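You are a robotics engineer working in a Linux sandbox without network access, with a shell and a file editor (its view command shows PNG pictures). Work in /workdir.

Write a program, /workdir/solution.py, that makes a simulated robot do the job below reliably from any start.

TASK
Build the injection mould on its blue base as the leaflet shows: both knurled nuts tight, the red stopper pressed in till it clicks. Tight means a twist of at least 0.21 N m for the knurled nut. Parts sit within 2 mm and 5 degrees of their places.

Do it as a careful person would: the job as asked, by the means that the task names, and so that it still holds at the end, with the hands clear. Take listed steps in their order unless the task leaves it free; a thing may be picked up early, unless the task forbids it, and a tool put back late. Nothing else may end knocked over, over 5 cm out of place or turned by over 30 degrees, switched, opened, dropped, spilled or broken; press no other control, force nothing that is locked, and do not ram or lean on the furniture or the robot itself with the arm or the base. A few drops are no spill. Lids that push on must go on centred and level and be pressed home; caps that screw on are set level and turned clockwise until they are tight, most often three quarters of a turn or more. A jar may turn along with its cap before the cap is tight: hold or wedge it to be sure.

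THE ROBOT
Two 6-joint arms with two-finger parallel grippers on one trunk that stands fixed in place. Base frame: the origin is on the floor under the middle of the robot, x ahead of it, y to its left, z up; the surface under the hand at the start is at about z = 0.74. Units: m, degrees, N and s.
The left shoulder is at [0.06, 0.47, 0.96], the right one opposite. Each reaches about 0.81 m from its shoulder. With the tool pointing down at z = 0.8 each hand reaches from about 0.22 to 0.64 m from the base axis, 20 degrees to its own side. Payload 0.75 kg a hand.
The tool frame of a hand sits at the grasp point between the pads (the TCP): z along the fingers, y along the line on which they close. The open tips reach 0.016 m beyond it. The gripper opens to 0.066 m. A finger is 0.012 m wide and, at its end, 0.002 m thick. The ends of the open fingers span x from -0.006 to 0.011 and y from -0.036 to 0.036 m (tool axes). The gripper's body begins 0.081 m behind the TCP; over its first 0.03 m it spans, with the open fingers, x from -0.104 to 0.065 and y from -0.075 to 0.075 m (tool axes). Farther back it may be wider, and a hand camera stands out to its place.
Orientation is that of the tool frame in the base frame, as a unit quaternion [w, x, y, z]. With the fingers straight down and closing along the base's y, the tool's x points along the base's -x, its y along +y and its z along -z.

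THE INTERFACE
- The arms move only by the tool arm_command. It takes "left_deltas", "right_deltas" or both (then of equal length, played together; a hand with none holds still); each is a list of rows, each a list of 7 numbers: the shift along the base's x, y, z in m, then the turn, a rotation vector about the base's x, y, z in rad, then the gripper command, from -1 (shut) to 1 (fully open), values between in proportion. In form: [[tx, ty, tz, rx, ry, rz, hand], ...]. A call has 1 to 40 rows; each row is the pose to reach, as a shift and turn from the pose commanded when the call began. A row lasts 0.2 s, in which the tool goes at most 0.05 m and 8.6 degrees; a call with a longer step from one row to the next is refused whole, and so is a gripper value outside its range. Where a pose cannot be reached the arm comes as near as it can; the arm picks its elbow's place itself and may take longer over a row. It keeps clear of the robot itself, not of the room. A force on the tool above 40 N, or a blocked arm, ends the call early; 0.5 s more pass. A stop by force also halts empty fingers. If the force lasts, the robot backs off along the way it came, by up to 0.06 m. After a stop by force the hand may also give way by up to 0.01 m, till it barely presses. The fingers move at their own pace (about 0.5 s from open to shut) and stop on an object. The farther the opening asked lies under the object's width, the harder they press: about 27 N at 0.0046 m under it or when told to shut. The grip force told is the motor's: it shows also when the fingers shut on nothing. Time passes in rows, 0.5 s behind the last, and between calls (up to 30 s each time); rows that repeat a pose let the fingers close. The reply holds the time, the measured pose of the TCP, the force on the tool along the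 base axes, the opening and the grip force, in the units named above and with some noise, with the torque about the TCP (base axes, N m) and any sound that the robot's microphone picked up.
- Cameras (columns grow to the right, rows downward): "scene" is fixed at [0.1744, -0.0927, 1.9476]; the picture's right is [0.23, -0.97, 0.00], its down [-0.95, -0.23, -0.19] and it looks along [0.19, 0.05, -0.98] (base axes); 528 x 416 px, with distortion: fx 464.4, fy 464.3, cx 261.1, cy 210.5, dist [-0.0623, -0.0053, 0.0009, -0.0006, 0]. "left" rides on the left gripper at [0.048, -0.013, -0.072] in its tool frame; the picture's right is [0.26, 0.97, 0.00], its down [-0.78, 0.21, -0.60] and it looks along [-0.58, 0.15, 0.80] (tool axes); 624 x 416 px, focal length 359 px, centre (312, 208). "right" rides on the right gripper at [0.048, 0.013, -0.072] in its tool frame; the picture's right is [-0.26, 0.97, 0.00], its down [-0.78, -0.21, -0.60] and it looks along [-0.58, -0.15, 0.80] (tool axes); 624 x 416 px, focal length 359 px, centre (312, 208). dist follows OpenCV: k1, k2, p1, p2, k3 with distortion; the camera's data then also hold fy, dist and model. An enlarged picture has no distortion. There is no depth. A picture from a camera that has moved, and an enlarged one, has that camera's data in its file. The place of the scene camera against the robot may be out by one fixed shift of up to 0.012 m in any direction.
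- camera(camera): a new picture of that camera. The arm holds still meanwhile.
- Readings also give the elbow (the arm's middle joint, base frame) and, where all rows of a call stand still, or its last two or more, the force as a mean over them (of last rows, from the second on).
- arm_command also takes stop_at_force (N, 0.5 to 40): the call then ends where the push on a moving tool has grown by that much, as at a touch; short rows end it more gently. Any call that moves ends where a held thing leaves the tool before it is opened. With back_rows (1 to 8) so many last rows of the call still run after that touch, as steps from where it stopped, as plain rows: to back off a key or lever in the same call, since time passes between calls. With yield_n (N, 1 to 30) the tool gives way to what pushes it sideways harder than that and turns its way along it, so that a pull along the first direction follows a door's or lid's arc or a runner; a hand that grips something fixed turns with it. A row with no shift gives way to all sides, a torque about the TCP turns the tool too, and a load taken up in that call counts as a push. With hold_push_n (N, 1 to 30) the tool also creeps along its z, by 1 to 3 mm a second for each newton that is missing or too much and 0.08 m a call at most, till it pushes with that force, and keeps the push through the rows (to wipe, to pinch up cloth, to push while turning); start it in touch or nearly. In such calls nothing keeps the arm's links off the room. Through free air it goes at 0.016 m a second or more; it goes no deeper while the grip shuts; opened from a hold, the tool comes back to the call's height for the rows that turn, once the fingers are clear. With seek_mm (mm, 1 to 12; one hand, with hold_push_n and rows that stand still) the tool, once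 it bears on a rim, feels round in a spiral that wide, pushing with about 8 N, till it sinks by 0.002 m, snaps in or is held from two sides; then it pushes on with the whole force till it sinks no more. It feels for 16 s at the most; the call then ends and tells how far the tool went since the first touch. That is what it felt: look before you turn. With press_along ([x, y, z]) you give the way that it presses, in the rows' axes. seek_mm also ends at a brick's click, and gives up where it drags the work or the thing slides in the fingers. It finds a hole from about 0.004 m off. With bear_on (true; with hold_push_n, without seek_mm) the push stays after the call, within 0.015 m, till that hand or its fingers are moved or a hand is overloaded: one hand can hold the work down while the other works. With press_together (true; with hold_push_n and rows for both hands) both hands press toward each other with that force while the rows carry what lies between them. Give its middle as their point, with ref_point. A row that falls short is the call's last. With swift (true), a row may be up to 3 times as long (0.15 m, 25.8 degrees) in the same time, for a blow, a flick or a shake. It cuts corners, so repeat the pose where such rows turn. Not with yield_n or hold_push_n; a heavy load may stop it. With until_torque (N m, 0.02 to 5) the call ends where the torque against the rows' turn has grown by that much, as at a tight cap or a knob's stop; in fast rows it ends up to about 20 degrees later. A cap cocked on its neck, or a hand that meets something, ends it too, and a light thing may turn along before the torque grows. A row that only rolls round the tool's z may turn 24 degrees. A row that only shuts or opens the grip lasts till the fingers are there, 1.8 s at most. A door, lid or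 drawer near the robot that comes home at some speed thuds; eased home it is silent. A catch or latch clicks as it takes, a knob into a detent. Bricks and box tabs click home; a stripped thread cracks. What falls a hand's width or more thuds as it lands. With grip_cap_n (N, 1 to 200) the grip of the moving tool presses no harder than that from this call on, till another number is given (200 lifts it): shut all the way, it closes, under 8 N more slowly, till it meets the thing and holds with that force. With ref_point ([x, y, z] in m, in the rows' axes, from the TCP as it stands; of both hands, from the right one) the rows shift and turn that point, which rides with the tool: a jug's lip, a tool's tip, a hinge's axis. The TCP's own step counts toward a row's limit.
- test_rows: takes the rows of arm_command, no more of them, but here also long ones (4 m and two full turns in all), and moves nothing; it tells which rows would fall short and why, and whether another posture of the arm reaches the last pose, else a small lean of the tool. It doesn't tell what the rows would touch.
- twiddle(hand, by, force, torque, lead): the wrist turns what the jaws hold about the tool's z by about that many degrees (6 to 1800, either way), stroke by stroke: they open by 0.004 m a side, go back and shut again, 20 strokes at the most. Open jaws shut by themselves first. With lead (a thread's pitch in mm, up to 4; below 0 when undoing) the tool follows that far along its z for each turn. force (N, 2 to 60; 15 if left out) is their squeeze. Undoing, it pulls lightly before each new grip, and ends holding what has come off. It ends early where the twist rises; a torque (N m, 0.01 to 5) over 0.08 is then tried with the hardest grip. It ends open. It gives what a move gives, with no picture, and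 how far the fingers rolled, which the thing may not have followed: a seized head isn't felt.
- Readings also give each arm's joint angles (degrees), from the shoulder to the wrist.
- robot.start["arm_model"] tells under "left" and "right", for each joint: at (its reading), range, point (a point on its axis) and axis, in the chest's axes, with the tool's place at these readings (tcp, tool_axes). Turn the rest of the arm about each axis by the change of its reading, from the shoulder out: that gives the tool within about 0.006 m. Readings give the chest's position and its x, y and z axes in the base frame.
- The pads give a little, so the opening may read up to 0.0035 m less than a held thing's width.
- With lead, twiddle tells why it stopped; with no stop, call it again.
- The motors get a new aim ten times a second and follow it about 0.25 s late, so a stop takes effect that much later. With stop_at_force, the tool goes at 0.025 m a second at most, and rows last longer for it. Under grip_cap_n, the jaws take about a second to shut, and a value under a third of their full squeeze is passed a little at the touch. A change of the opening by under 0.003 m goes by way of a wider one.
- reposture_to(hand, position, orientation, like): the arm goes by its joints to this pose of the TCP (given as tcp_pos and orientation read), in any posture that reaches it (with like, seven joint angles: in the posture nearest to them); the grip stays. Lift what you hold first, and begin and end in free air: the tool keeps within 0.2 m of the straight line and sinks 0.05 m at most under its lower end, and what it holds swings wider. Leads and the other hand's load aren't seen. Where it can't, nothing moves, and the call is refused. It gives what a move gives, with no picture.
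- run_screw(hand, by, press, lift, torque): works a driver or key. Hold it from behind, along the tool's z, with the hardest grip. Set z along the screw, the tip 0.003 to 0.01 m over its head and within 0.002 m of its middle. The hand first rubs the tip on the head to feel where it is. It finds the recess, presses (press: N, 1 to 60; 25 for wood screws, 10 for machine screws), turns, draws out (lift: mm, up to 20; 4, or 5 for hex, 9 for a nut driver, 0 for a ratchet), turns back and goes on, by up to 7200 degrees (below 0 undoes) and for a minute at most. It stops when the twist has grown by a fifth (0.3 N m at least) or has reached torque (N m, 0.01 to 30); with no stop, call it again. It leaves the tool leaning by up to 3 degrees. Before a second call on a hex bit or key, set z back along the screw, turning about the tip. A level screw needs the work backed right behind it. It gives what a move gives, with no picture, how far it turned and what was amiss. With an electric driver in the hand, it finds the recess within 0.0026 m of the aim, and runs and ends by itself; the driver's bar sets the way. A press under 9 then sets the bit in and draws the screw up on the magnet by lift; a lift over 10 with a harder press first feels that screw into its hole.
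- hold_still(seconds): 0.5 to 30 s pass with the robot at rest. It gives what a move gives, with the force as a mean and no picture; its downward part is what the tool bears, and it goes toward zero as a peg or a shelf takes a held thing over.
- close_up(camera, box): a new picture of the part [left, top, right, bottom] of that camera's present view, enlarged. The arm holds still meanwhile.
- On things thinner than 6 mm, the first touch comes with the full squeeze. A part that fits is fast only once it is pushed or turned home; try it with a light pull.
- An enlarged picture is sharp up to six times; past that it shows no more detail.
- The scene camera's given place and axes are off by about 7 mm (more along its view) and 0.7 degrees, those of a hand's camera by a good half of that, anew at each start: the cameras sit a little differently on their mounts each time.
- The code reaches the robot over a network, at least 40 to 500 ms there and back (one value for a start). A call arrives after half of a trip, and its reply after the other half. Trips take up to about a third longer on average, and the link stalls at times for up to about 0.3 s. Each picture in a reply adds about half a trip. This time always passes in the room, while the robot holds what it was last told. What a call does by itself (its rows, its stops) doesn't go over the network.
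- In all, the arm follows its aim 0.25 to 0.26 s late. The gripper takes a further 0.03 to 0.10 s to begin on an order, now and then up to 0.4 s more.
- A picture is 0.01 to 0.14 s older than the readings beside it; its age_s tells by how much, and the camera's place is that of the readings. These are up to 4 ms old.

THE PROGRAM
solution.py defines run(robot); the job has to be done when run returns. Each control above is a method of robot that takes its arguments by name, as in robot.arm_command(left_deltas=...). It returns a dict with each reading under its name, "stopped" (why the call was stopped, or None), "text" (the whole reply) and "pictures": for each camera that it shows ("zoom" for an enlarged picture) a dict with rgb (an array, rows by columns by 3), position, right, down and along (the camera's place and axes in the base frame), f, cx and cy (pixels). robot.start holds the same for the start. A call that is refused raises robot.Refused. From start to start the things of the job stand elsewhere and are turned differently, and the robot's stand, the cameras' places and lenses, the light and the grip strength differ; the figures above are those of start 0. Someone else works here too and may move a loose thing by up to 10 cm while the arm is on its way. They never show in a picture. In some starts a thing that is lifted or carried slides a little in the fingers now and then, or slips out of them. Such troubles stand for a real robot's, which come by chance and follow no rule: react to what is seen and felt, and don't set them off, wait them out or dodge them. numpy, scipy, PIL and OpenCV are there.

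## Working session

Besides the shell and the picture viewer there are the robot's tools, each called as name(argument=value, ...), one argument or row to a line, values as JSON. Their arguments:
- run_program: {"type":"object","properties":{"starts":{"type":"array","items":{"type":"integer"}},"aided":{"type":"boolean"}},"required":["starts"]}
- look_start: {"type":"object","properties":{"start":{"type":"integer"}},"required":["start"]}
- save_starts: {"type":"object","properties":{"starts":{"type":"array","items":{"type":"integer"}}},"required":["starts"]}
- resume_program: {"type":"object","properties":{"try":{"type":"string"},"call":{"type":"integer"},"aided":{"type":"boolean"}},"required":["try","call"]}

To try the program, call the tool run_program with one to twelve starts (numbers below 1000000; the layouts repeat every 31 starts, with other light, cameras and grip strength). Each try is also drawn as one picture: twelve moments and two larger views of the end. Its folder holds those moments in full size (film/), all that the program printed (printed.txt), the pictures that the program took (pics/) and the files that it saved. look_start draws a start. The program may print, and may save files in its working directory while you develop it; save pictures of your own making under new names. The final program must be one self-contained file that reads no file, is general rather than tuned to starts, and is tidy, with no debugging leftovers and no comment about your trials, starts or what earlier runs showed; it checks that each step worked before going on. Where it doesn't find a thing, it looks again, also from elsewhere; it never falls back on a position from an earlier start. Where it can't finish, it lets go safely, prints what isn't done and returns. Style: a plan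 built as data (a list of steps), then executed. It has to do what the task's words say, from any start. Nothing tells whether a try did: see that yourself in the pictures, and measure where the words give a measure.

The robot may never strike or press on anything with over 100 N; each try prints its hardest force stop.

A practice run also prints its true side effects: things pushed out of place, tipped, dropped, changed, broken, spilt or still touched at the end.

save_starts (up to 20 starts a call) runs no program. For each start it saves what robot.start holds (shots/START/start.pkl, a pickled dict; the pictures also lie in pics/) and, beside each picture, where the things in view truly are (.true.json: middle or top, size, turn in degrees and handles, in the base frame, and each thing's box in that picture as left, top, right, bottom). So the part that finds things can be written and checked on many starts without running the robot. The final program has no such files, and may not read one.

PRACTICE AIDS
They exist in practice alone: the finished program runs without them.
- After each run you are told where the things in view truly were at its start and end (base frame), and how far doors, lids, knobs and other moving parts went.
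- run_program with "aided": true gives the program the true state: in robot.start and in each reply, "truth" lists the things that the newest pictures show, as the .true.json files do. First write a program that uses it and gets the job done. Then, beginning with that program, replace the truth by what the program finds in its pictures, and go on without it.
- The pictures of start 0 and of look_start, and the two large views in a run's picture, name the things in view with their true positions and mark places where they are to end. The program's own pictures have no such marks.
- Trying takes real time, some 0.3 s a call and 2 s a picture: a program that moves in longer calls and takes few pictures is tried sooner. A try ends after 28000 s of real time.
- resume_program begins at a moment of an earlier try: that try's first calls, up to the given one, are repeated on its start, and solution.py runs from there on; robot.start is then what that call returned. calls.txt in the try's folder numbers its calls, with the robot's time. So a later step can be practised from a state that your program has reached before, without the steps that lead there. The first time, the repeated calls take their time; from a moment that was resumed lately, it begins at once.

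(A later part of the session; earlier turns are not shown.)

```bash
cd /workdir && ls && wc -l src/*.py dev/*.py
```

```text
dev
lay.py
mont.py
pics
runs
shots
solution.py
src
start0
   94 src/a_geom.py
  116 src/b_shape.py
  160 src/c_view.py
   54 src/d_kin.py
   19 dev/kin0.py
   34 dev/rec.py
   63 dev/tools.py
   10 dev/trays.py
   27 dev/vis0.py
   38 dev/x0.py
   19 dev/x1.py
  634 total
```

```bash
cd /workdir && cat src/a_geom.py src/b_shape.py
```

```text
"""Builds the injection mould on its blue base with two arms, guided by their cameras."""
import itertools
from collections import namedtuple

import cv2
import numpy as np
from scipy.spatial.transform import Rotation

MM = 1e-3
DEG = np.pi / 180
X, Y, Z = np.eye(3)


# ---------------------------------------------------------------- rigid motions

def rot(vector):
    return cv2.Rodrigues(np.array(vector, float))[0]


def rotvec(matrix):
    return Rotation.from_matrix(matrix[:3, :3]).as_rotvec()


def pose(turn=None, place=(0, 0, 0)):
    frame = np.eye(4)
    if turn is not None:
        frame[:3, :3] = turn
    frame[:3, 3] = place
    return frame


def shift(place):
    return pose(None, place)


def inv(frame):
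    return pose(frame[:3, :3].T, -frame[:3, :3].T @ frame[:3, 3])


def carry(frame, points):
    return np.asarray(points, float) @ frame[:3, :3].T + frame[:3, 3]


def nudge(frame, step):
    """The frame shifted by step[:3] and turned about its own origin by step[3:]."""
    return pose(rot(step[3:]) @ frame[:3, :3], frame[:3, 3] + step[:3])


def gap(frame, other):
    """The step that nudges other onto frame."""
    return np.r_[frame[:3, 3] - other[:3, 3], rotvec(frame[:3, :3] @ other[:3, :3].T)]


def about(point, vector):
    turn = rot(vector)
    return pose(turn, point - turn @ point)


def norm(vector):
    return float(np.linalg.norm(vector))


def unit(vector):
    return np.asarray(vector, float) / max(norm(vector), 1e-12)


def skew(v):
    return np.array([[0, -v[2], v[1]], [v[2], 0, -v[0]], [-v[1], v[0], 0]])


def heading(vector):
    return float(np.arctan2(vector[1], vector[0]))


def towards(angle):
    return np.array([np.cos(angle), np.sin(angle), 0])


def wrap(angle, period=2 * np.pi):
    return (angle + period / 2) % period - period / 2


def angle_between(a, b):
    return float(np.arccos(np.clip(unit(a) @ unit(b), -1, 1)))


def swing(a, b):
    """The shortest rotation vector that takes direction a to direction b."""
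    return unit(np.cross(a, b)) * angle_between(a, b)


def stiffness(*spreads):
    """The information matrix of a pose known to so many mm along and degrees about x, y and z."""
    return np.diag(1 / (np.array(spreads) * np.repeat([MM, DEG], 3)) ** 2)


# ---------------------------------------------------------------- shapes

class Shape:
    """Edges and solids of a thing in its own frame; the builders take millimetres."""

    def __init__(self):
        self.edges = np.zeros((0, 14))  # point, tangent, both face normals, length, is a printed line
        self.boxes = []                 # low corner, high corner
        self.rods = []                  # x, y, radius, bottom, top
        self.labels = []

    def _add(self, points, tangents, first, second, length, printed=0):
        columns = [np.broadcast_to(c, points.shape) for c in (points, tangents, first, second)]
        extra = np.tile([length * MM, printed], (len(points), 1))
        self.labels += [len(set(self.labels))] * len(points)
        self.edges = np.vstack([self.edges, np.hstack([columns[0] * MM, *columns[1:], extra])])
        return self

    def line(self, a, b, first=Z, second=Z, printed=0):
        a, b = np.array(a, float), np.array(b, float)
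        count = int(np.clip(norm(b - a) / 2.5, 4, 40))
        along = (np.arange(count)[:, None] + 1) / (count + 1)
        return self._add(a + along * (b - a), unit(b - a), first, second, norm(b - a) / count, printed)

    def circle(self, x, y, radius, z, first=(0, 1), second=(0, 1), printed=0):
        """The faces that meet at the circle have normals (outward, upward)."""
        count = int(np.clip(radius * 5, 20, 56))
        angles = np.arange(count) * 2 * np.pi / count
        out = np.c_[np.cos(angles), np.sin(angles), 0 * angles]
        return self._add([x, y, z] + radius * out, np.cross(Z, out), first[0] * out + first[1] * Z,
                         second[0] * out + second[1] * Z, 2 * np.pi * radius / count, printed)

    def block(self, length, width, height):
        half = np.array([length, width, height]) / 2
        axes = np.eye(3)
        for k, i, j in ((0, 1, 2), (1, 2, 0), (2, 0, 1)):
            for a, b in itertools.product((-1, 1), repeat=2):
                middle = half * (Z + a * axes[i] + b * axes[j])
                self.line(middle - half * axes[k], middle + half * axes[k], a * axes[i], b * axes[j])
        self.boxes.append((half * [-1, -1, 0] * MM, half * [1, 1, 2] * MM))
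        return self

    def holes(self, places, diameter, top=None, bottom=None):
        for x, y in places:
            if top is not None:
                self.circle(x, y, diameter / 2, top)
            if bottom is not None:
                self.circle(x, y, diameter / 2, bottom, (0, -1), (0, -1))
        return self

    def rod(self, diameter, bottom, top, chamfers=(0, 0), places=((0, 0),)):
        """An upright cylinder; an end whose chamfer is None shows no edge."""
        radius = diameter / 2
        for x, y in places:
            for z, way, chamfer in ((bottom, -1, chamfers[0]), (top, 1, chamfers[1])):
                if chamfer:
                    self.circle(x, y, radius, z - way * chamfer, (1, 0), (0.7, 0.7 * way))
                    self.circle(x, y, radius - chamfer, z, (0, way), (0.7, 0.7 * way))
                elif chamfer == 0:
                    self.circle(x, y, radius, z, (1, 0), (0, way))
            self.rods.append(np.array([x, y, radius, bottom + (chamfers[0] or 0), top - (chamfers[1] or 0)]) * MM)
        return self

    def print_on(self, z, frames, rings):
        for x, y, a, b in frames:
            for side in (-1, 1):
                self.line((x - a / 2, y + side * b / 2, z), (x + a / 2, y + side * b / 2, z), printed=1)
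                self.line((x + side * a / 2, y - b / 2, z), (x + side * a / 2, y + b / 2, z), printed=1)
        for x, y, diameter in rings:
            self.circle(x, y, diameter / 2, z, printed=1)
        return self

    def hides(self, points, eye, grow=-0.25 * MM):
        """Which of the points the solids cover for an eye; all in this shape's frame."""
        ray = eye - points
        ray[np.abs(ray) < 1e-9] = 1e-9
        hidden = np.zeros(len(points), bool)
        for low, high in self.boxes:
            a, b = (low - grow - points) / ray, (high + grow - points) / ray
            hidden |= np.maximum(np.minimum(a, b).max(1), 0) < np.minimum(np.maximum(a, b).min(1), 1)
        flat = (ray[:, :2] ** 2).sum(1)
        for x, y, radius, bottom, top in self.rods:
            off = points[:, :2] - [x, y]
            middle = -(off * ray[:, :2]).sum(1) / flat
            square = middle ** 2 - ((off ** 2).sum(1) - (radius + grow) ** 2) / flat
            half = np.sqrt(np.maximum(square, 0))
            a, b = (bottom - grow - points[:, 2]) / ray[:, 2], (top + grow - points[:, 2]) / ray[:, 2]
            enter = np.maximum(np.maximum(middle - half, np.minimum(a, b)), 0)
            hidden |= (square > 0) & (enter < np.minimum(np.minimum(middle + half, np.maximum(a, b)), 1))
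        return hidden

    def outline(self, eye):
        """Rows of point, tangent, length and printed for the edges that an eye in this frame sees."""
        e = self.edges
        sight = eye - e[:, :3]
        sight /= np.linalg.norm(sight, axis=1)[:, None]
        facing = np.maximum((sight * e[:, 6:9]).sum(1), (sight * e[:, 9:12]).sum(1)) > 0.05
        rows = [np.c_[e[:, [0, 1, 2, 3, 4, 5, 12, 13]], self.labels][facing]]
        for k, (x, y, radius, bottom, top) in enumerate(self.rods):
            off = eye[:2] - [x, y]
            if norm(off) > 1.3 * radius:
                count = int(np.clip((top - bottom) / (1.5 * MM), 3, 24))
                for side in (-1, 1):
                    way = heading(off) + side * np.arccos(radius / norm(off))
                    row = np.tile([x + radius * np.cos(way), y + radius * np.sin(way), 0, 0, 0, -side,
                                   (top - bottom) / count, 0, 100 + k], (count, 1))
                    row[:, 2] = bottom + (top - bottom) * (np.arange(count) + 0.5) / count
                    rows.append(row)
        rows = np.vstack(rows)
        return rows[~self.hides(rows[:, :3], eye)]


def pair(x, y=0):
    return sorted({(a * x, b * y) for a in (-1, 1) for b in (-1, 1)})
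```

```bash
cd /workdir && cat src/c_view.py src/d_kin.py
```

```text
# ---------------------------------------------------------------- pictures and edge fitting

class View:
    """A picture, the pose of its camera and a mask of the pixels that the fingers leave free."""

    def __init__(self, picture, frame=None):
        self.rgb = np.ascontiguousarray(picture["rgb"], np.uint8)
        self.focal = float(picture["f"])
        self.centre = np.array([picture["cx"], picture["cy"]]) - 0.5
        self.size = np.array(self.rgb.shape[1::-1])
        self.frame = camera_frame(picture) if frame is None else frame
        self.free = np.ones(self.rgb.shape[:2], np.uint8)
        self.tone = cv2.GaussianBlur(np.log(self.rgb.astype(np.float32) + 25), (0, 0), 0.7)

    @property
    def eye(self):
        return self.frame[:3, 3]

    def pixels(self, points):
        local = carry(inv(self.frame), points)
        return self.centre + self.focal * local[..., :2] / np.maximum(local[..., 2:], 1e-4)

    def rays(self, pixels):
        flat = (np.asarray(pixels, float) - self.centre) / self.focal
        return np.concatenate([flat, np.ones(flat.shape[:-1] + (1,))], -1) @ self.frame[:3, :3].T

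    def on_level(self, pixels, z):
        rays = self.rays(pixels)
        return self.eye + rays * (z - self.eye[2]) / np.minimum(rays[..., 2:], -1e-3)

    def shows(self, pixels, border=3):
        inside = np.all((pixels >= border) & (pixels < self.size - 1 - border), -1)
        at = np.clip(np.round(pixels), 0, self.size - 1).astype(int)
        return inside & (self.free[at[..., 1], at[..., 0]] > 0)

    def sample(self, image, pixels):
        pixels = pixels.astype(np.float32)
        return cv2.remap(image, pixels[..., 0], pixels[..., 1], cv2.INTER_LINEAR, borderMode=cv2.BORDER_REPLICATE)


def camera_frame(picture):
    axes = np.array([picture["right"], picture["down"], picture["along"]], float).T
    return pose(Rotation.from_matrix(axes).as_matrix(), picture["position"])


class Trace:
    """The edges of a shape at some pose as a view should show them, and what it shows across each."""

    def __init__(self, view, shape, frame, screens=()):
        rows = shape.outline(carry(inv(frame), view.eye))
        points = carry(frame, rows[:, :3])
        keep = view.shows(view.pixels(points))
        for other, place in screens:
            keep &= ~other.hides(carry(inv(place), points), carry(inv(place), view.eye), 0.8 * MM)
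        self.share = float(rows[keep, 6].sum() / max(rows[:, 6].sum(), 1e-9))
        rows, points = rows[keep], points[keep]
        self.view, self.local, self.printed = view, rows[:, :3], rows[:, 7] > 0
        self.labels = rows[:, 8]
        self.pixels = view.pixels(points)
        run = (view.pixels(carry(frame, rows[:, :3] + 1e-4 * rows[:, 3:6])) - self.pixels) / 1e-4
        speed = np.maximum(np.linalg.norm(run, axis=1), 1e-6)
        self.along = run / speed[:, None]
        self.across = self.along[:, ::-1] * [-1, 1]
        self.weight = np.minimum(speed * rows[:, 6] / 5, 1)

    def strengths(self, reach):
        """How strong an edge there is at each whole pixel from -reach to reach across the outline."""
        steps = np.arange(-reach - 3, reach + 4)[None, :, None]
        grid = self.pixels[:, None] + steps * self.across[:, None]
        tone = sum(self.view.sample(self.view.tone, grid + k * self.along[:, None]) for k in (-1.3, 0, 1.3)) / 3
        step = np.linalg.norm(tone[:, 4:-2] - tone[:, 2:-4], axis=2)
        red = tone[..., 0]
        ridge = np.maximum(red[:, 3:-3] - (red[:, 6:] + red[:, :-6]) / 2, 0)
        return np.where(self.printed[:, None], ridge, step)

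    def search(self, reach):
        """Keeps the places and merits of the edges that lie within reach across the outline."""
        s = self.strengths(reach + 1)
        left, middle, right = s[:, :-2], s[:, 1:-1], s[:, 2:]
        peak = (middle >= left) & (middle > right) & (middle > 0.045)
        self.offsets = np.arange(-reach, reach + 1) + (right - left) / np.maximum(4 * middle - 2 * left - 2 * right, 1e-6) * peak
        nearby = cv2.dilate(middle, np.ones((1, 9), np.uint8))
        self.merits = peak * middle ** 2 / (middle ** 2 + 0.09 ** 2 + (0.3 * nearby) ** 2)

    def misses(self, frame, width):
        """For each point the way in pixels to its likeliest edge, and how far that is to be trusted."""
        moved = ((self.view.pixels(carry(frame, self.local)) - self.pixels) * self.across).sum(1)
        ways = self.offsets - moved[:, None]
        trust = self.merits / (1 + (ways / width) ** 2) ** 2
        best = np.arange(len(ways)), trust.argmax(1)
        return ways[best], trust[best]

    def slopes(self, frame):
        """Pixels across the outline for each component of a nudge of the shape."""
        view = self.view
        points = carry(frame, self.local)
        local = carry(inv(view.frame), points)
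        push = np.c_[self.across, -(self.across * local[:, :2]).sum(1) / local[:, 2]] * view.focal / local[:, 2:]
        push = push @ view.frame[:3, :3].T
        return np.c_[push, np.cross(points - frame[:3, 3], push)]


Fit = namedtuple("Fit", "frame score support information")


def fit(shape, start, views, prior, expected=None, screens=(), reaches=(10, 5, 3)):
    """Pulls a shape onto the edges in the views, tied to the expected pose with the prior information."""
    expected = start if expected is None else expected
    frame, result = start, Fit(start, 0.0, 0.0, np.zeros((6, 6)))
    for reach in reaches:
        traces = [t for t in (Trace(v, shape, frame, screens) for v in views) if len(t.pixels) > 5]
        if not traces:
            return Fit(frame, 0.0, 0.0, np.zeros((6, 6)))
        for trace in traces:
            trace.search(reach)
        for width in reach * np.array([1.0, 0.7, 0.5, 0.4]):
            information, pull = np.zeros((6, 6)), np.zeros(6)
            for trace in traces:
                ways, trust = trace.misses(frame, width)
                slopes = trace.slopes(frame)
                weighted = slopes.T * trust * trace.weight / (0.8 * width) ** 2
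                information += weighted @ slopes
                pull += weighted @ ways
            frame = nudge(frame, np.linalg.solve(information + prior, pull - prior @ gap(frame, expected)))
        support = sum((t.misses(frame, 2.0)[1] * t.weight).sum() for t in traces)
        result = Fit(frame, support / (sum(t.weight.sum() for t in traces) + 2), support, information)
    return result


def slides(shape, frame, view, reach, screens=(), count=1):
    """The shifts square to the line of sight, within reach pixels, that lay most of the outline on edges."""
    trace = Trace(view, shape, frame, screens)
    if len(trace.pixels) < 6:
        return [np.zeros(3)]
    stride = max(1, int(reach / 14))
    span = int(reach * 1.42) + 2
    strength = trace.strengths(span)
    merit = (strength ** 2 / (strength ** 2 + 0.15 ** 2)).astype(np.float32)
    merit = cv2.blur(cv2.dilate(merit, np.ones((1, 2 * stride + 1), np.uint8)), (2 * stride + 1, 1))
    steps = np.arange(-int(reach), int(reach) + 1, stride)
    moves = np.stack(np.meshgrid(steps, steps), -1).reshape(-1, 2)
    index = np.round(trace.across @ moves.T).astype(int) + span
    scores = trace.weight @ np.take_along_axis(merit, index, 1)
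    depth = np.mean(carry(inv(view.frame) @ frame, trace.local)[:, 2])
    found = []
    for _ in range(count):
        move = moves[scores.argmax()]
        found.append(view.frame[:3, :2] @ move * depth / view.focal)
        scores[np.linalg.norm(moves - move, axis=1) < 4 * stride + 2] = -1
    return found


def locate(shape, guess, view, prior, spread, screens=(), count=2):
    """The best fit of a shape that lies within about spread (m) of the guess."""
    reach = min(90, spread * view.focal / norm(guess[:3, 3] - view.eye))
    fits = [fit(shape, shift(way) @ guess, [view], prior, guess, screens, (14, 8, 4, 3))
            for way in slides(shape, guess, view, reach, screens, count)]
    return max(fits, key=lambda f: f.score)


# ---------------------------------------------------------------- kinematics

DOWN = np.diag([-1.0, 1.0, -1.0])


def hand_turn(yaw, lean=0.0):
    """Fingers down, the camera behind them as seen along yaw; a positive lean swings the tips forward."""
    return rot(Z * yaw) @ rot(-Y * lean) @ DOWN


class Linkage:
    """An arm with a waist, a shoulder, an elbow and a ball wrist, measured from the robot's own model."""

    def __init__(self, model, chest):
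        points, axes, at = np.array(model["point"]) + chest, np.array(model["axis"]), np.array(model["at"]) * DEG
        self.side = np.sign(axes[0, 2])
        self.shoulder = points[1]
        self.upper, self.fore = norm(points[3] - points[1]), norm(points[5] - points[3])
        self.hand = norm(np.array(model["tcp"]) + chest - points[5])
        self.crook = np.arctan2((points[3] - points[1]) @ towards(self.side * at[0]), points[3, 2] - points[1, 2]) - at[1]
        self.limits = np.delete(np.array(model["range"]), 2, 0) * DEG

    def chain(self, q):
        """The tool's pose, and a point on and the direction of each joint's axis."""
        waist = rot(Z * q[0])
        elbow = self.shoulder + self.upper * waist @ [np.sin(q[1] + self.crook), 0, np.cos(q[1] + self.crook)]
        fore = waist @ rot(Y * (q[1] + q[2])) @ rot(Z * q[3])
        wrist = elbow + self.fore * fore[:, 2]
        tool = fore @ rot(Y * q[4]) @ rot(Z * q[5])
        return (pose(tool, wrist + self.hand * tool[:, 2]),
                np.array([self.shoulder, self.shoulder, elbow, wrist, wrist, wrist]),
                np.array([Z, waist[:, 1], waist[:, 1], fore[:, 2], fore[:, 1], tool[:, 2]]))

    def tool(self, q):
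        return self.chain(q)[0]

    def jacobian(self, q):
        tool, points, axes = self.chain(q)
        return np.vstack([np.cross(axes, tool[:3, 3] - points).T, axes.T])

    def slack(self, tool):
        """How much farther the arm could stretch at this pose."""
        return self.upper + self.fore - norm(tool[:3, 3] - self.hand * tool[:3, 2] - self.shoulder)

    def angles(self, tool):
        span = tool[:3, 3] - self.hand * tool[:3, 2] - self.shoulder
        bend = np.arccos(np.clip((span @ span - self.upper ** 2 - self.fore ** 2) / (2 * self.upper * self.fore), -1, 1))
        lift = (np.arctan2(norm(span[:2]), span[2])
                - np.arctan2(self.fore * np.sin(bend), self.upper + self.fore * np.cos(bend)))
        w = (rot(Z * heading(span)) @ rot(Y * (lift + bend))).T @ tool[:3, :3]
        return np.array([heading(span), lift - self.crook, bend + self.crook, np.arctan2(w[1, 2], w[0, 2]),
                         np.arccos(np.clip(w[2, 2], -1, 1)), np.arctan2(w[2, 1], -w[2, 0])])
```

```bash
cd /workdir && cat dev/rec.py dev/tools.py dev/x1.py dev/trays.py mont.py
```

```text
import pickle as _pickle, time as _time, traceback as _tb
class _Rec:
    def __init__(s,robot):
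        s._r=robot;s.start=robot.start;s.Refused=robot.Refused;s.log=[('start',{},s._strip(robot.start))];s.t=0
    def _strip(s,r):
        r={k:v for k,v in r.items()}
        r['pictures']={c:{k:v for k,v in p.items() if k!='rgb'} for c,p in r.get('pictures',{}).items()};return r
    def __getattr__(s,n):
        def f(**kw):
            try: r=getattr(s._r,n)(**kw)
            except s._r.Refused as e:
                s.log.append((n,kw,str(e)));raise
            s.log.append((n,kw,s._strip(r)));s.t=r.get('time_s',s.t)
            if r.get('pictures'): _S['pics']+=1
            if r.get('truth'): _S['truth']=r['truth']
            return r
        return f
_S={'pics':0,'notes':[],'lines':[]}
def note(*a,**kw):
    txt=' '.join(np.array2string(x,precision=2,suppress_small=True,max_line_width=300) if isinstance(x,np.ndarray) else '%.2f'%x if isinstance(x,float) else str(x) for x in a)
    r=_S.get('rec')
    _S['lines'].append('%6.1f c%d p%d %s'%(r.t,len(r.log)-1,_S['pics'],txt) if r else txt)
    if _S.get('echo'): print(_S['lines'][-1])
    if kw: _S['notes'].append((len(r.log)-1 if r else 0,_S['pics'],txt,kw))
_run=run
def run(robot):
    r=_S['rec']=_Rec(robot);t=_time.time();c=_time.process_time()
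    try: _run(r)
    except Exception: print(_tb.format_exc()[-900:]);note(_tb.format_exc())
    finally:
        note('real %.0f s cpu %.0f s'%(_time.time()-t,_time.process_time()-c))
        _pickle.dump((r.log,_S['notes']),open('log.pkl','wb'));open('notes.txt','w').write('\n'.join(_S['lines'])+'\n')
import glob,pickle,sys,json,time
def load(*names):
    g=sys.modules['__main__'].__dict__
    for f in sorted(glob.glob('/workdir/src/*.py')):
        if not names or f.split('/')[-1][0] in names: exec(compile(open(f).read(),f,'exec'),g)
    return g
import numpy as np,cv2
np.set_printoptions(suppress=True,linewidth=200,precision=3)
def draw(view,items,scale=1,im=None):
    g=sys.modules['__main__'].__dict__
    if im is None: im=cv2.resize((255*(view.rgb/255.)**0.7).astype(np.uint8),None,fx=scale,fy=scale,interpolation=cv2.INTER_CUBIC)
    for k,(sh,T) in enumerate(items):
        t=g['Trace'](view,sh,T)
        for p in (t.pixels+0.5)*scale-0.5: cv2.circle(im,(int(p[0]*16),int(p[1]*16)),12,[(255,0,255),(0,255,255),(255,255,0)][k%3],-1,cv2.LINE_AA,4)
    return im
def show(ims,cols=3,scale=1,out='/tmp/m.png'):
    sys.path.insert(0,'/workdir');from mont import mont
    mont(ims,out,cols,scale)
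def truth(s):
    return json.load(open(f'/workdir/shots/{s%31}/pics/000_scene.true.json'))['things']
def pic(run,n,dark=True):
    g=sys.modules['__main__'].__dict__
    f=glob.glob(f'/workdir/runs/{run}/pics/{n}*.png')[0]
    c=json.load(open(f[:-3]+'json'));c['rgb']=cv2.imread(f)[...,::-1];v=g['View'](c)
    if dark:
        m=(v.rgb.max(2)>42).astype(np.uint8);v.free=cv2.erode(m|cv2.morphologyEx(m,cv2.MORPH_CLOSE,np.ones((35,35),np.uint8)),np.ones((7,7),np.uint8))
    return v
def measure(build,par,obs,sig=1.5,reaches=(12,8,6,4,3,3,2),pri=(20,20,20,8,8,8)):
    """obs: list of [view,frame]; returns refined params"""
    from scipy.spatial import cKDTree
    g=sys.modules['__main__'].__dict__
    names=list(par);x0=np.array([par[k] for k in names],float);x=x0.copy();n=len(x);P=g['stiffness'](*pri)
    for reach in reaches:
      for wd in (0.7,0.45):
        sh=build(**dict(zip(names,x)));shs=[build(**dict(zip(names,x+0.01*np.eye(n)[k]))) for k in range(n)]
        N=n+6*len(obs);H=np.zeros((N,N));b=np.zeros(N);H[:n,:n]=np.eye(n)/sig**2;b[:n]=(x0-x)/sig**2;sc=[]
        for i,(v,T) in enumerate(obs):
            t=g['Trace'](v,sh,T);t.search(reach);w,tr=t.misses(T,reach*wd);J=np.zeros((len(w),N));J[:,n+6*i:n+6*i+6]=t.slopes(T)
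            eye=g['carry'](g['inv'](T),v.eye)
            for k,s2 in enumerate(shs):
                o=s2.outline(eye)[:,:3];d,j=cKDTree(o).query(t.local);ok=d<5e-5
                J[:,k]=ok*((v.pixels(g['carry'](T,o[j]))-t.pixels)*t.across).sum(1)/0.01
            W=J.T*tr*t.weight/(reach*wd*.8)**2;H+=W@J;b+=W@w;H[n+6*i:n+6*i+6,n+6*i:n+6*i+6]+=P;sc.append((t.misses(T,2)[1]*t.weight).sum()/t.weight.sum())
        d=np.linalg.solve(H,b);x+=d[:n]
        for i,o in enumerate(obs): o[1]=g['nudge'](o[1],d[n+6*i:n+6*i+6])
    sd=np.sqrt(np.diag(np.linalg.inv(H)))[:n]
    print(' '.join(f'{k}={a:.2f}({s:.2f})' for k,a,s in zip(names,x,sd)),'scores',np.round(sc,2))
    return build(**dict(zip(names,x)))
import os
if os.path.exists('/tmp/m.png'): os.remove('/tmp/m.png')
def runlog(d):
    """[(call, kwargs, reply)], notes; reply pictures carry 'file'"""
    if not d.startswith('/'): d='/workdir/runs/'+d
    log,notes=pickle.load(open(d+'/log.pkl','rb'))
    files=sorted([f for f in glob.glob(d+'/pics/*.png') if not f.split('/')[-1].startswith('000_')],key=lambda f:int(f.split('/')[-1].split('_')[0]));k=0
    for n,kw,r in log:
        if isinstance(r,str): continue
        for c,p in r['pictures'].items():
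            if n=='start': p['file']=f'{d}/pics/000_{c}.png'
            else: p['file']=files[k] if k<len(files) else None;k+=1
    return log,notes
def rgb(p):
    return dict(p,rgb=cv2.imread(p['file'])[...,::-1])
import pickle,time
LOG=[]
class A1:
    def __init__(s,robot,h):
        s.r=robot;s.h=h;s.last=robot.start;s.k=Linkage(robot.start['arm_model'][h],robot.start['chest position']);s.cmd=s.m();s.g=1
    def m(s):
        q=s.last[s.h+'_orientation'];return pose(Rotation.from_quat(q[1:]+q[:1]).as_matrix(),s.last[s.h+'_tcp_pos'])
    def play(s,Ts,g=None,tag='',**kw):
        s.g=s.g if g is None else g
        r=s.r.arm_command(**{s.h+'_deltas':[[float(x) for x in gap(T,s.cmd)]+[s.g] for T in Ts]},**kw);s.last=r;s.cmd=Ts[-1]
        if r['stopped']: print(r['stopped']);s.cmd=s.m()
        LOG.append((tag,s.h,s.cmd,s.m(),{k:v for k,v in r.items() if k not in('text',)}));return r
    def go(s,T,g=None,hold=0,step=0.04,**kw):
        d=gap(T,s.cmd);n=int(max(1,np.ceil(norm(d[:3])/step),np.ceil(norm(d[3:])/DEG/8)))
        return s.play([nudge(s.cmd,d*min(1,k/n)) for k in range(1,n+1+hold)],g,**kw)
    def pic(s,box=None):
        r=s.r.camera(camera=s.h) if box is None else s.r.close_up(camera=s.h,box=box)
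        LOG.append(('pic',s.h,s.cmd,s.m(),r));return r
def save(): pickle.dump(LOG,open('log.pkl','wb'))
def trayL(lx=330,ly=290,ox=0,oy=0):
    return Shape().block(lx,ly,8).print_on(8,[(x+ox,y+oy,a,b) for x,y,a,b in[(-100,70,56,92),(-100,-65,56,92),(110,-50,62,148),(3,-40,62,32),(3,-105,62,32)]],[(x+ox,y+oy,d) for x,y,d in[(-25,95,28),(-25,35,28),(35,95,20),(35,35,20),(85,100,28),(138,100,28)]])
def trayR(lx=330,ly=290,ox=0,oy=0):
    return Shape().block(lx,ly,8).print_on(8,[(x+ox,y+oy,a,b) for x,y,a,b in[(-95,50,62,148),(110,50,62,148)]],[(x+ox,y+oy,d) for x,y,d in[(5,100,24),(5,40,24),(5,-25,30),(35,-95,50),(115,-95,22),(-45,-95,34),(-110,-95,34)]])
def offset(s):
    p=[t['centre'] for t in truth(s) if t['name']=='ejector pin'];c=[t['centre'] for t in truth(s) if t['name']=='core plate'][0]
    y=max(q[1] for q in p)
    if len(p)==1 and y-c[1]<0.115: y+=0.06
    return np.array([p[0][0]-0.46,y-0.345,0])
def tray_true(s,h): return shift(offset(s)+[0.485,0.25 if h=='left' else -0.30,0.74])
import sys
from PIL import Image
def mont(files,out,cols=2,scale=1.0):
    ims=[Image.open(f).convert('RGB') if isinstance(f,str) else Image.fromarray(f) for f in files]
    if scale!=1: ims=[i.resize((int(i.width*scale),int(i.height*scale)),Image.LANCZOS) for i in ims]
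    w=max(i.width for i in ims);h=max(i.height for i in ims)
    rows=(len(ims)+cols-1)//cols
    M=Image.new('RGB',(w*cols,h*rows))
    for k,i in enumerate(ims): M.paste(i,((k%cols)*w,(k//cols)*h))
    M.save(out)
if __name__=='__main__':
    mont(sys.argv[4:],sys.argv[1],int(sys.argv[2]),float(sys.argv[3]))
```

View /workdir/start0/pics/000_scene.png

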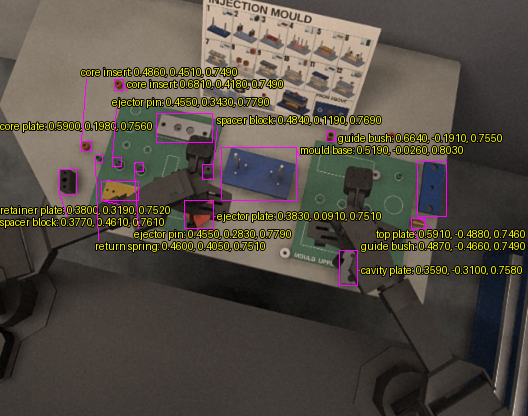

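```bash
cd /workdir && ls runs; ls runs/010_start0 runs/010_start0/pics; tail -40 solution.py; cat lay.py; python3 mont.py /tmp/m.png 4 0.75 $(ls runs/010_start0/pics/*.png | grep -v 000_ | head -16)
```

```text
003_start0
004_start0
005_start0
005_start4
005_start8
006_start0
007_start12
008_start0
008_start1
008_start17
009_start1
010_start0
010_start1
010_start10
010_start11
010_start2
010_start3
010_start4
010_start5
010_start6
010_start7
010_start8
010_start9
runs/010_start0:
calls.txt
film
film.png
log.pkl
notes.txt
pics
printed.txt
solution.py

runs/010_start0/pics:
000_left.json
000_left.png
000_right.json
000_right.png
000_scene.json
000_scene.png
005_left.json
005_left.png
007_left.json
007_left.png
009_left.json
009_left.png
012_left.json
012_left.png
014_left.json
014_left.png
016_left.json
016_left.png
019_left.json
019_left.png
021_left.json
021_left.png
025_right.json
025_right.png
027_right.json
027_right.png
030_right.json
030_right.png
032_right.json
032_right.png
034_right.json
034_right.png
037_right.json
037_right.png
039_right.json
039_right.png
042_right.json
042_right.png
044_scene.json
044_scene.png
    for a in A[::-1]: a.go(park(a),step=0.05-1e-4)
    for a in A:
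        for x,y,z,yaw,lean in SURVEY:
            a.go(pose(hand_turn(a.k.side*yaw*DEG,lean*DEG),a.k.shoulder*[1,1,0]+[x,a.k.side*y,z]),hold=1);a.pic()
        a.go(park(a))
    robot.camera(camera='scene')


import pickle as _pickle, time as _time, traceback as _tb
class _Rec:
    def __init__(s,robot):
        s._r=robot;s.start=robot.start;s.Refused=robot.Refused;s.log=[('start',{},s._strip(robot.start))];s.t=0
    def _strip(s,r):
        r={k:v for k,v in r.items()}
        r['pictures']={c:{k:v for k,v in p.items() if k!='rgb'} for c,p in r.get('pictures',{}).items()};return r
    def __getattr__(s,n):
        def f(**kw):
            try: r=getattr(s._r,n)(**kw)
            except s._r.Refused as e:
                s.log.append((n,kw,str(e)));raise
            s.log.append((n,kw,s._strip(r)));s.t=r.get('time_s',s.t)
            if r.get('pictures'): _S['pics']+=1
            if r.get('truth'): _S['truth']=r['truth']
            return r
        return f
_S={'pics':0,'notes':[],'lines':[]}
def note(*a,**kw):
    txt=' '.join(np.array2string(x,precision=2,suppress_small=True,max_line_width=300) if isinstance(x,np.ndarray) else '%.2f'%x if isinstance(x,float) else str(x) for x in a)
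    r=_S.get('rec')
    _S['lines'].append('%6.1f c%d p%d %s'%(r.t,len(r.log)-1,_S['pics'],txt) if r else txt)
    if _S.get('echo'): print(_S['lines'][-1])
    if kw: _S['notes'].append((len(r.log)-1 if r else 0,_S['pics'],txt,kw))
_run=run
def run(robot):
    r=_S['rec']=_Rec(robot);t=_time.time();c=_time.process_time()
    try: _run(r)
    except Exception: print(_tb.format_exc()[-900:]);note(_tb.format_exc())
    finally:
        note('real %.0f s cpu %.0f s'%(_time.time()-t,_time.process_time()-c))
        _pickle.dump((r.log,_S['notes']),open('log.pkl','wb'));open('notes.txt','w').write('\n'.join(_S['lines'])+'\n')
import json,numpy as np,collections,pickle
for s in range(31):
    t=json.load(open(f'shots/{s}/pics/000_scene.true.json'))['things']
    st=pickle.load(open(f'shots/{s}/start.pkl','rb'))
    c=np.array(st['chest position']);A=np.array(st['chest axes'])
    L=c+np.array(st['arm_model']['left']['point'][1]);R=c+np.array(st['arm_model']['right']['point'][1])
    b=np.array(t[0]['centre'])
    far=max(t[1:],key=lambda x:min(np.hypot(*(np.array(x['centre'])-L)[:2]),np.hypot(*(np.array(x['centre'])-R)[:2])))
    fc=np.array(far['centre'])
    print(s,L.round(3),R.round(3),'base d %.3f %.3f'%(np.hypot(*(b-L)[:2]),np.hypot(*(b-R)[:2])),far['name'],'%.3f'%min(np.hypot(*(fc-L)[:2]),np.hypot(*(fc-R)[:2])), np.round(st['left_tcp_pos'],2),np.round(st['right_tcp_pos'],2), st['pictures']['left']['f'])
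```

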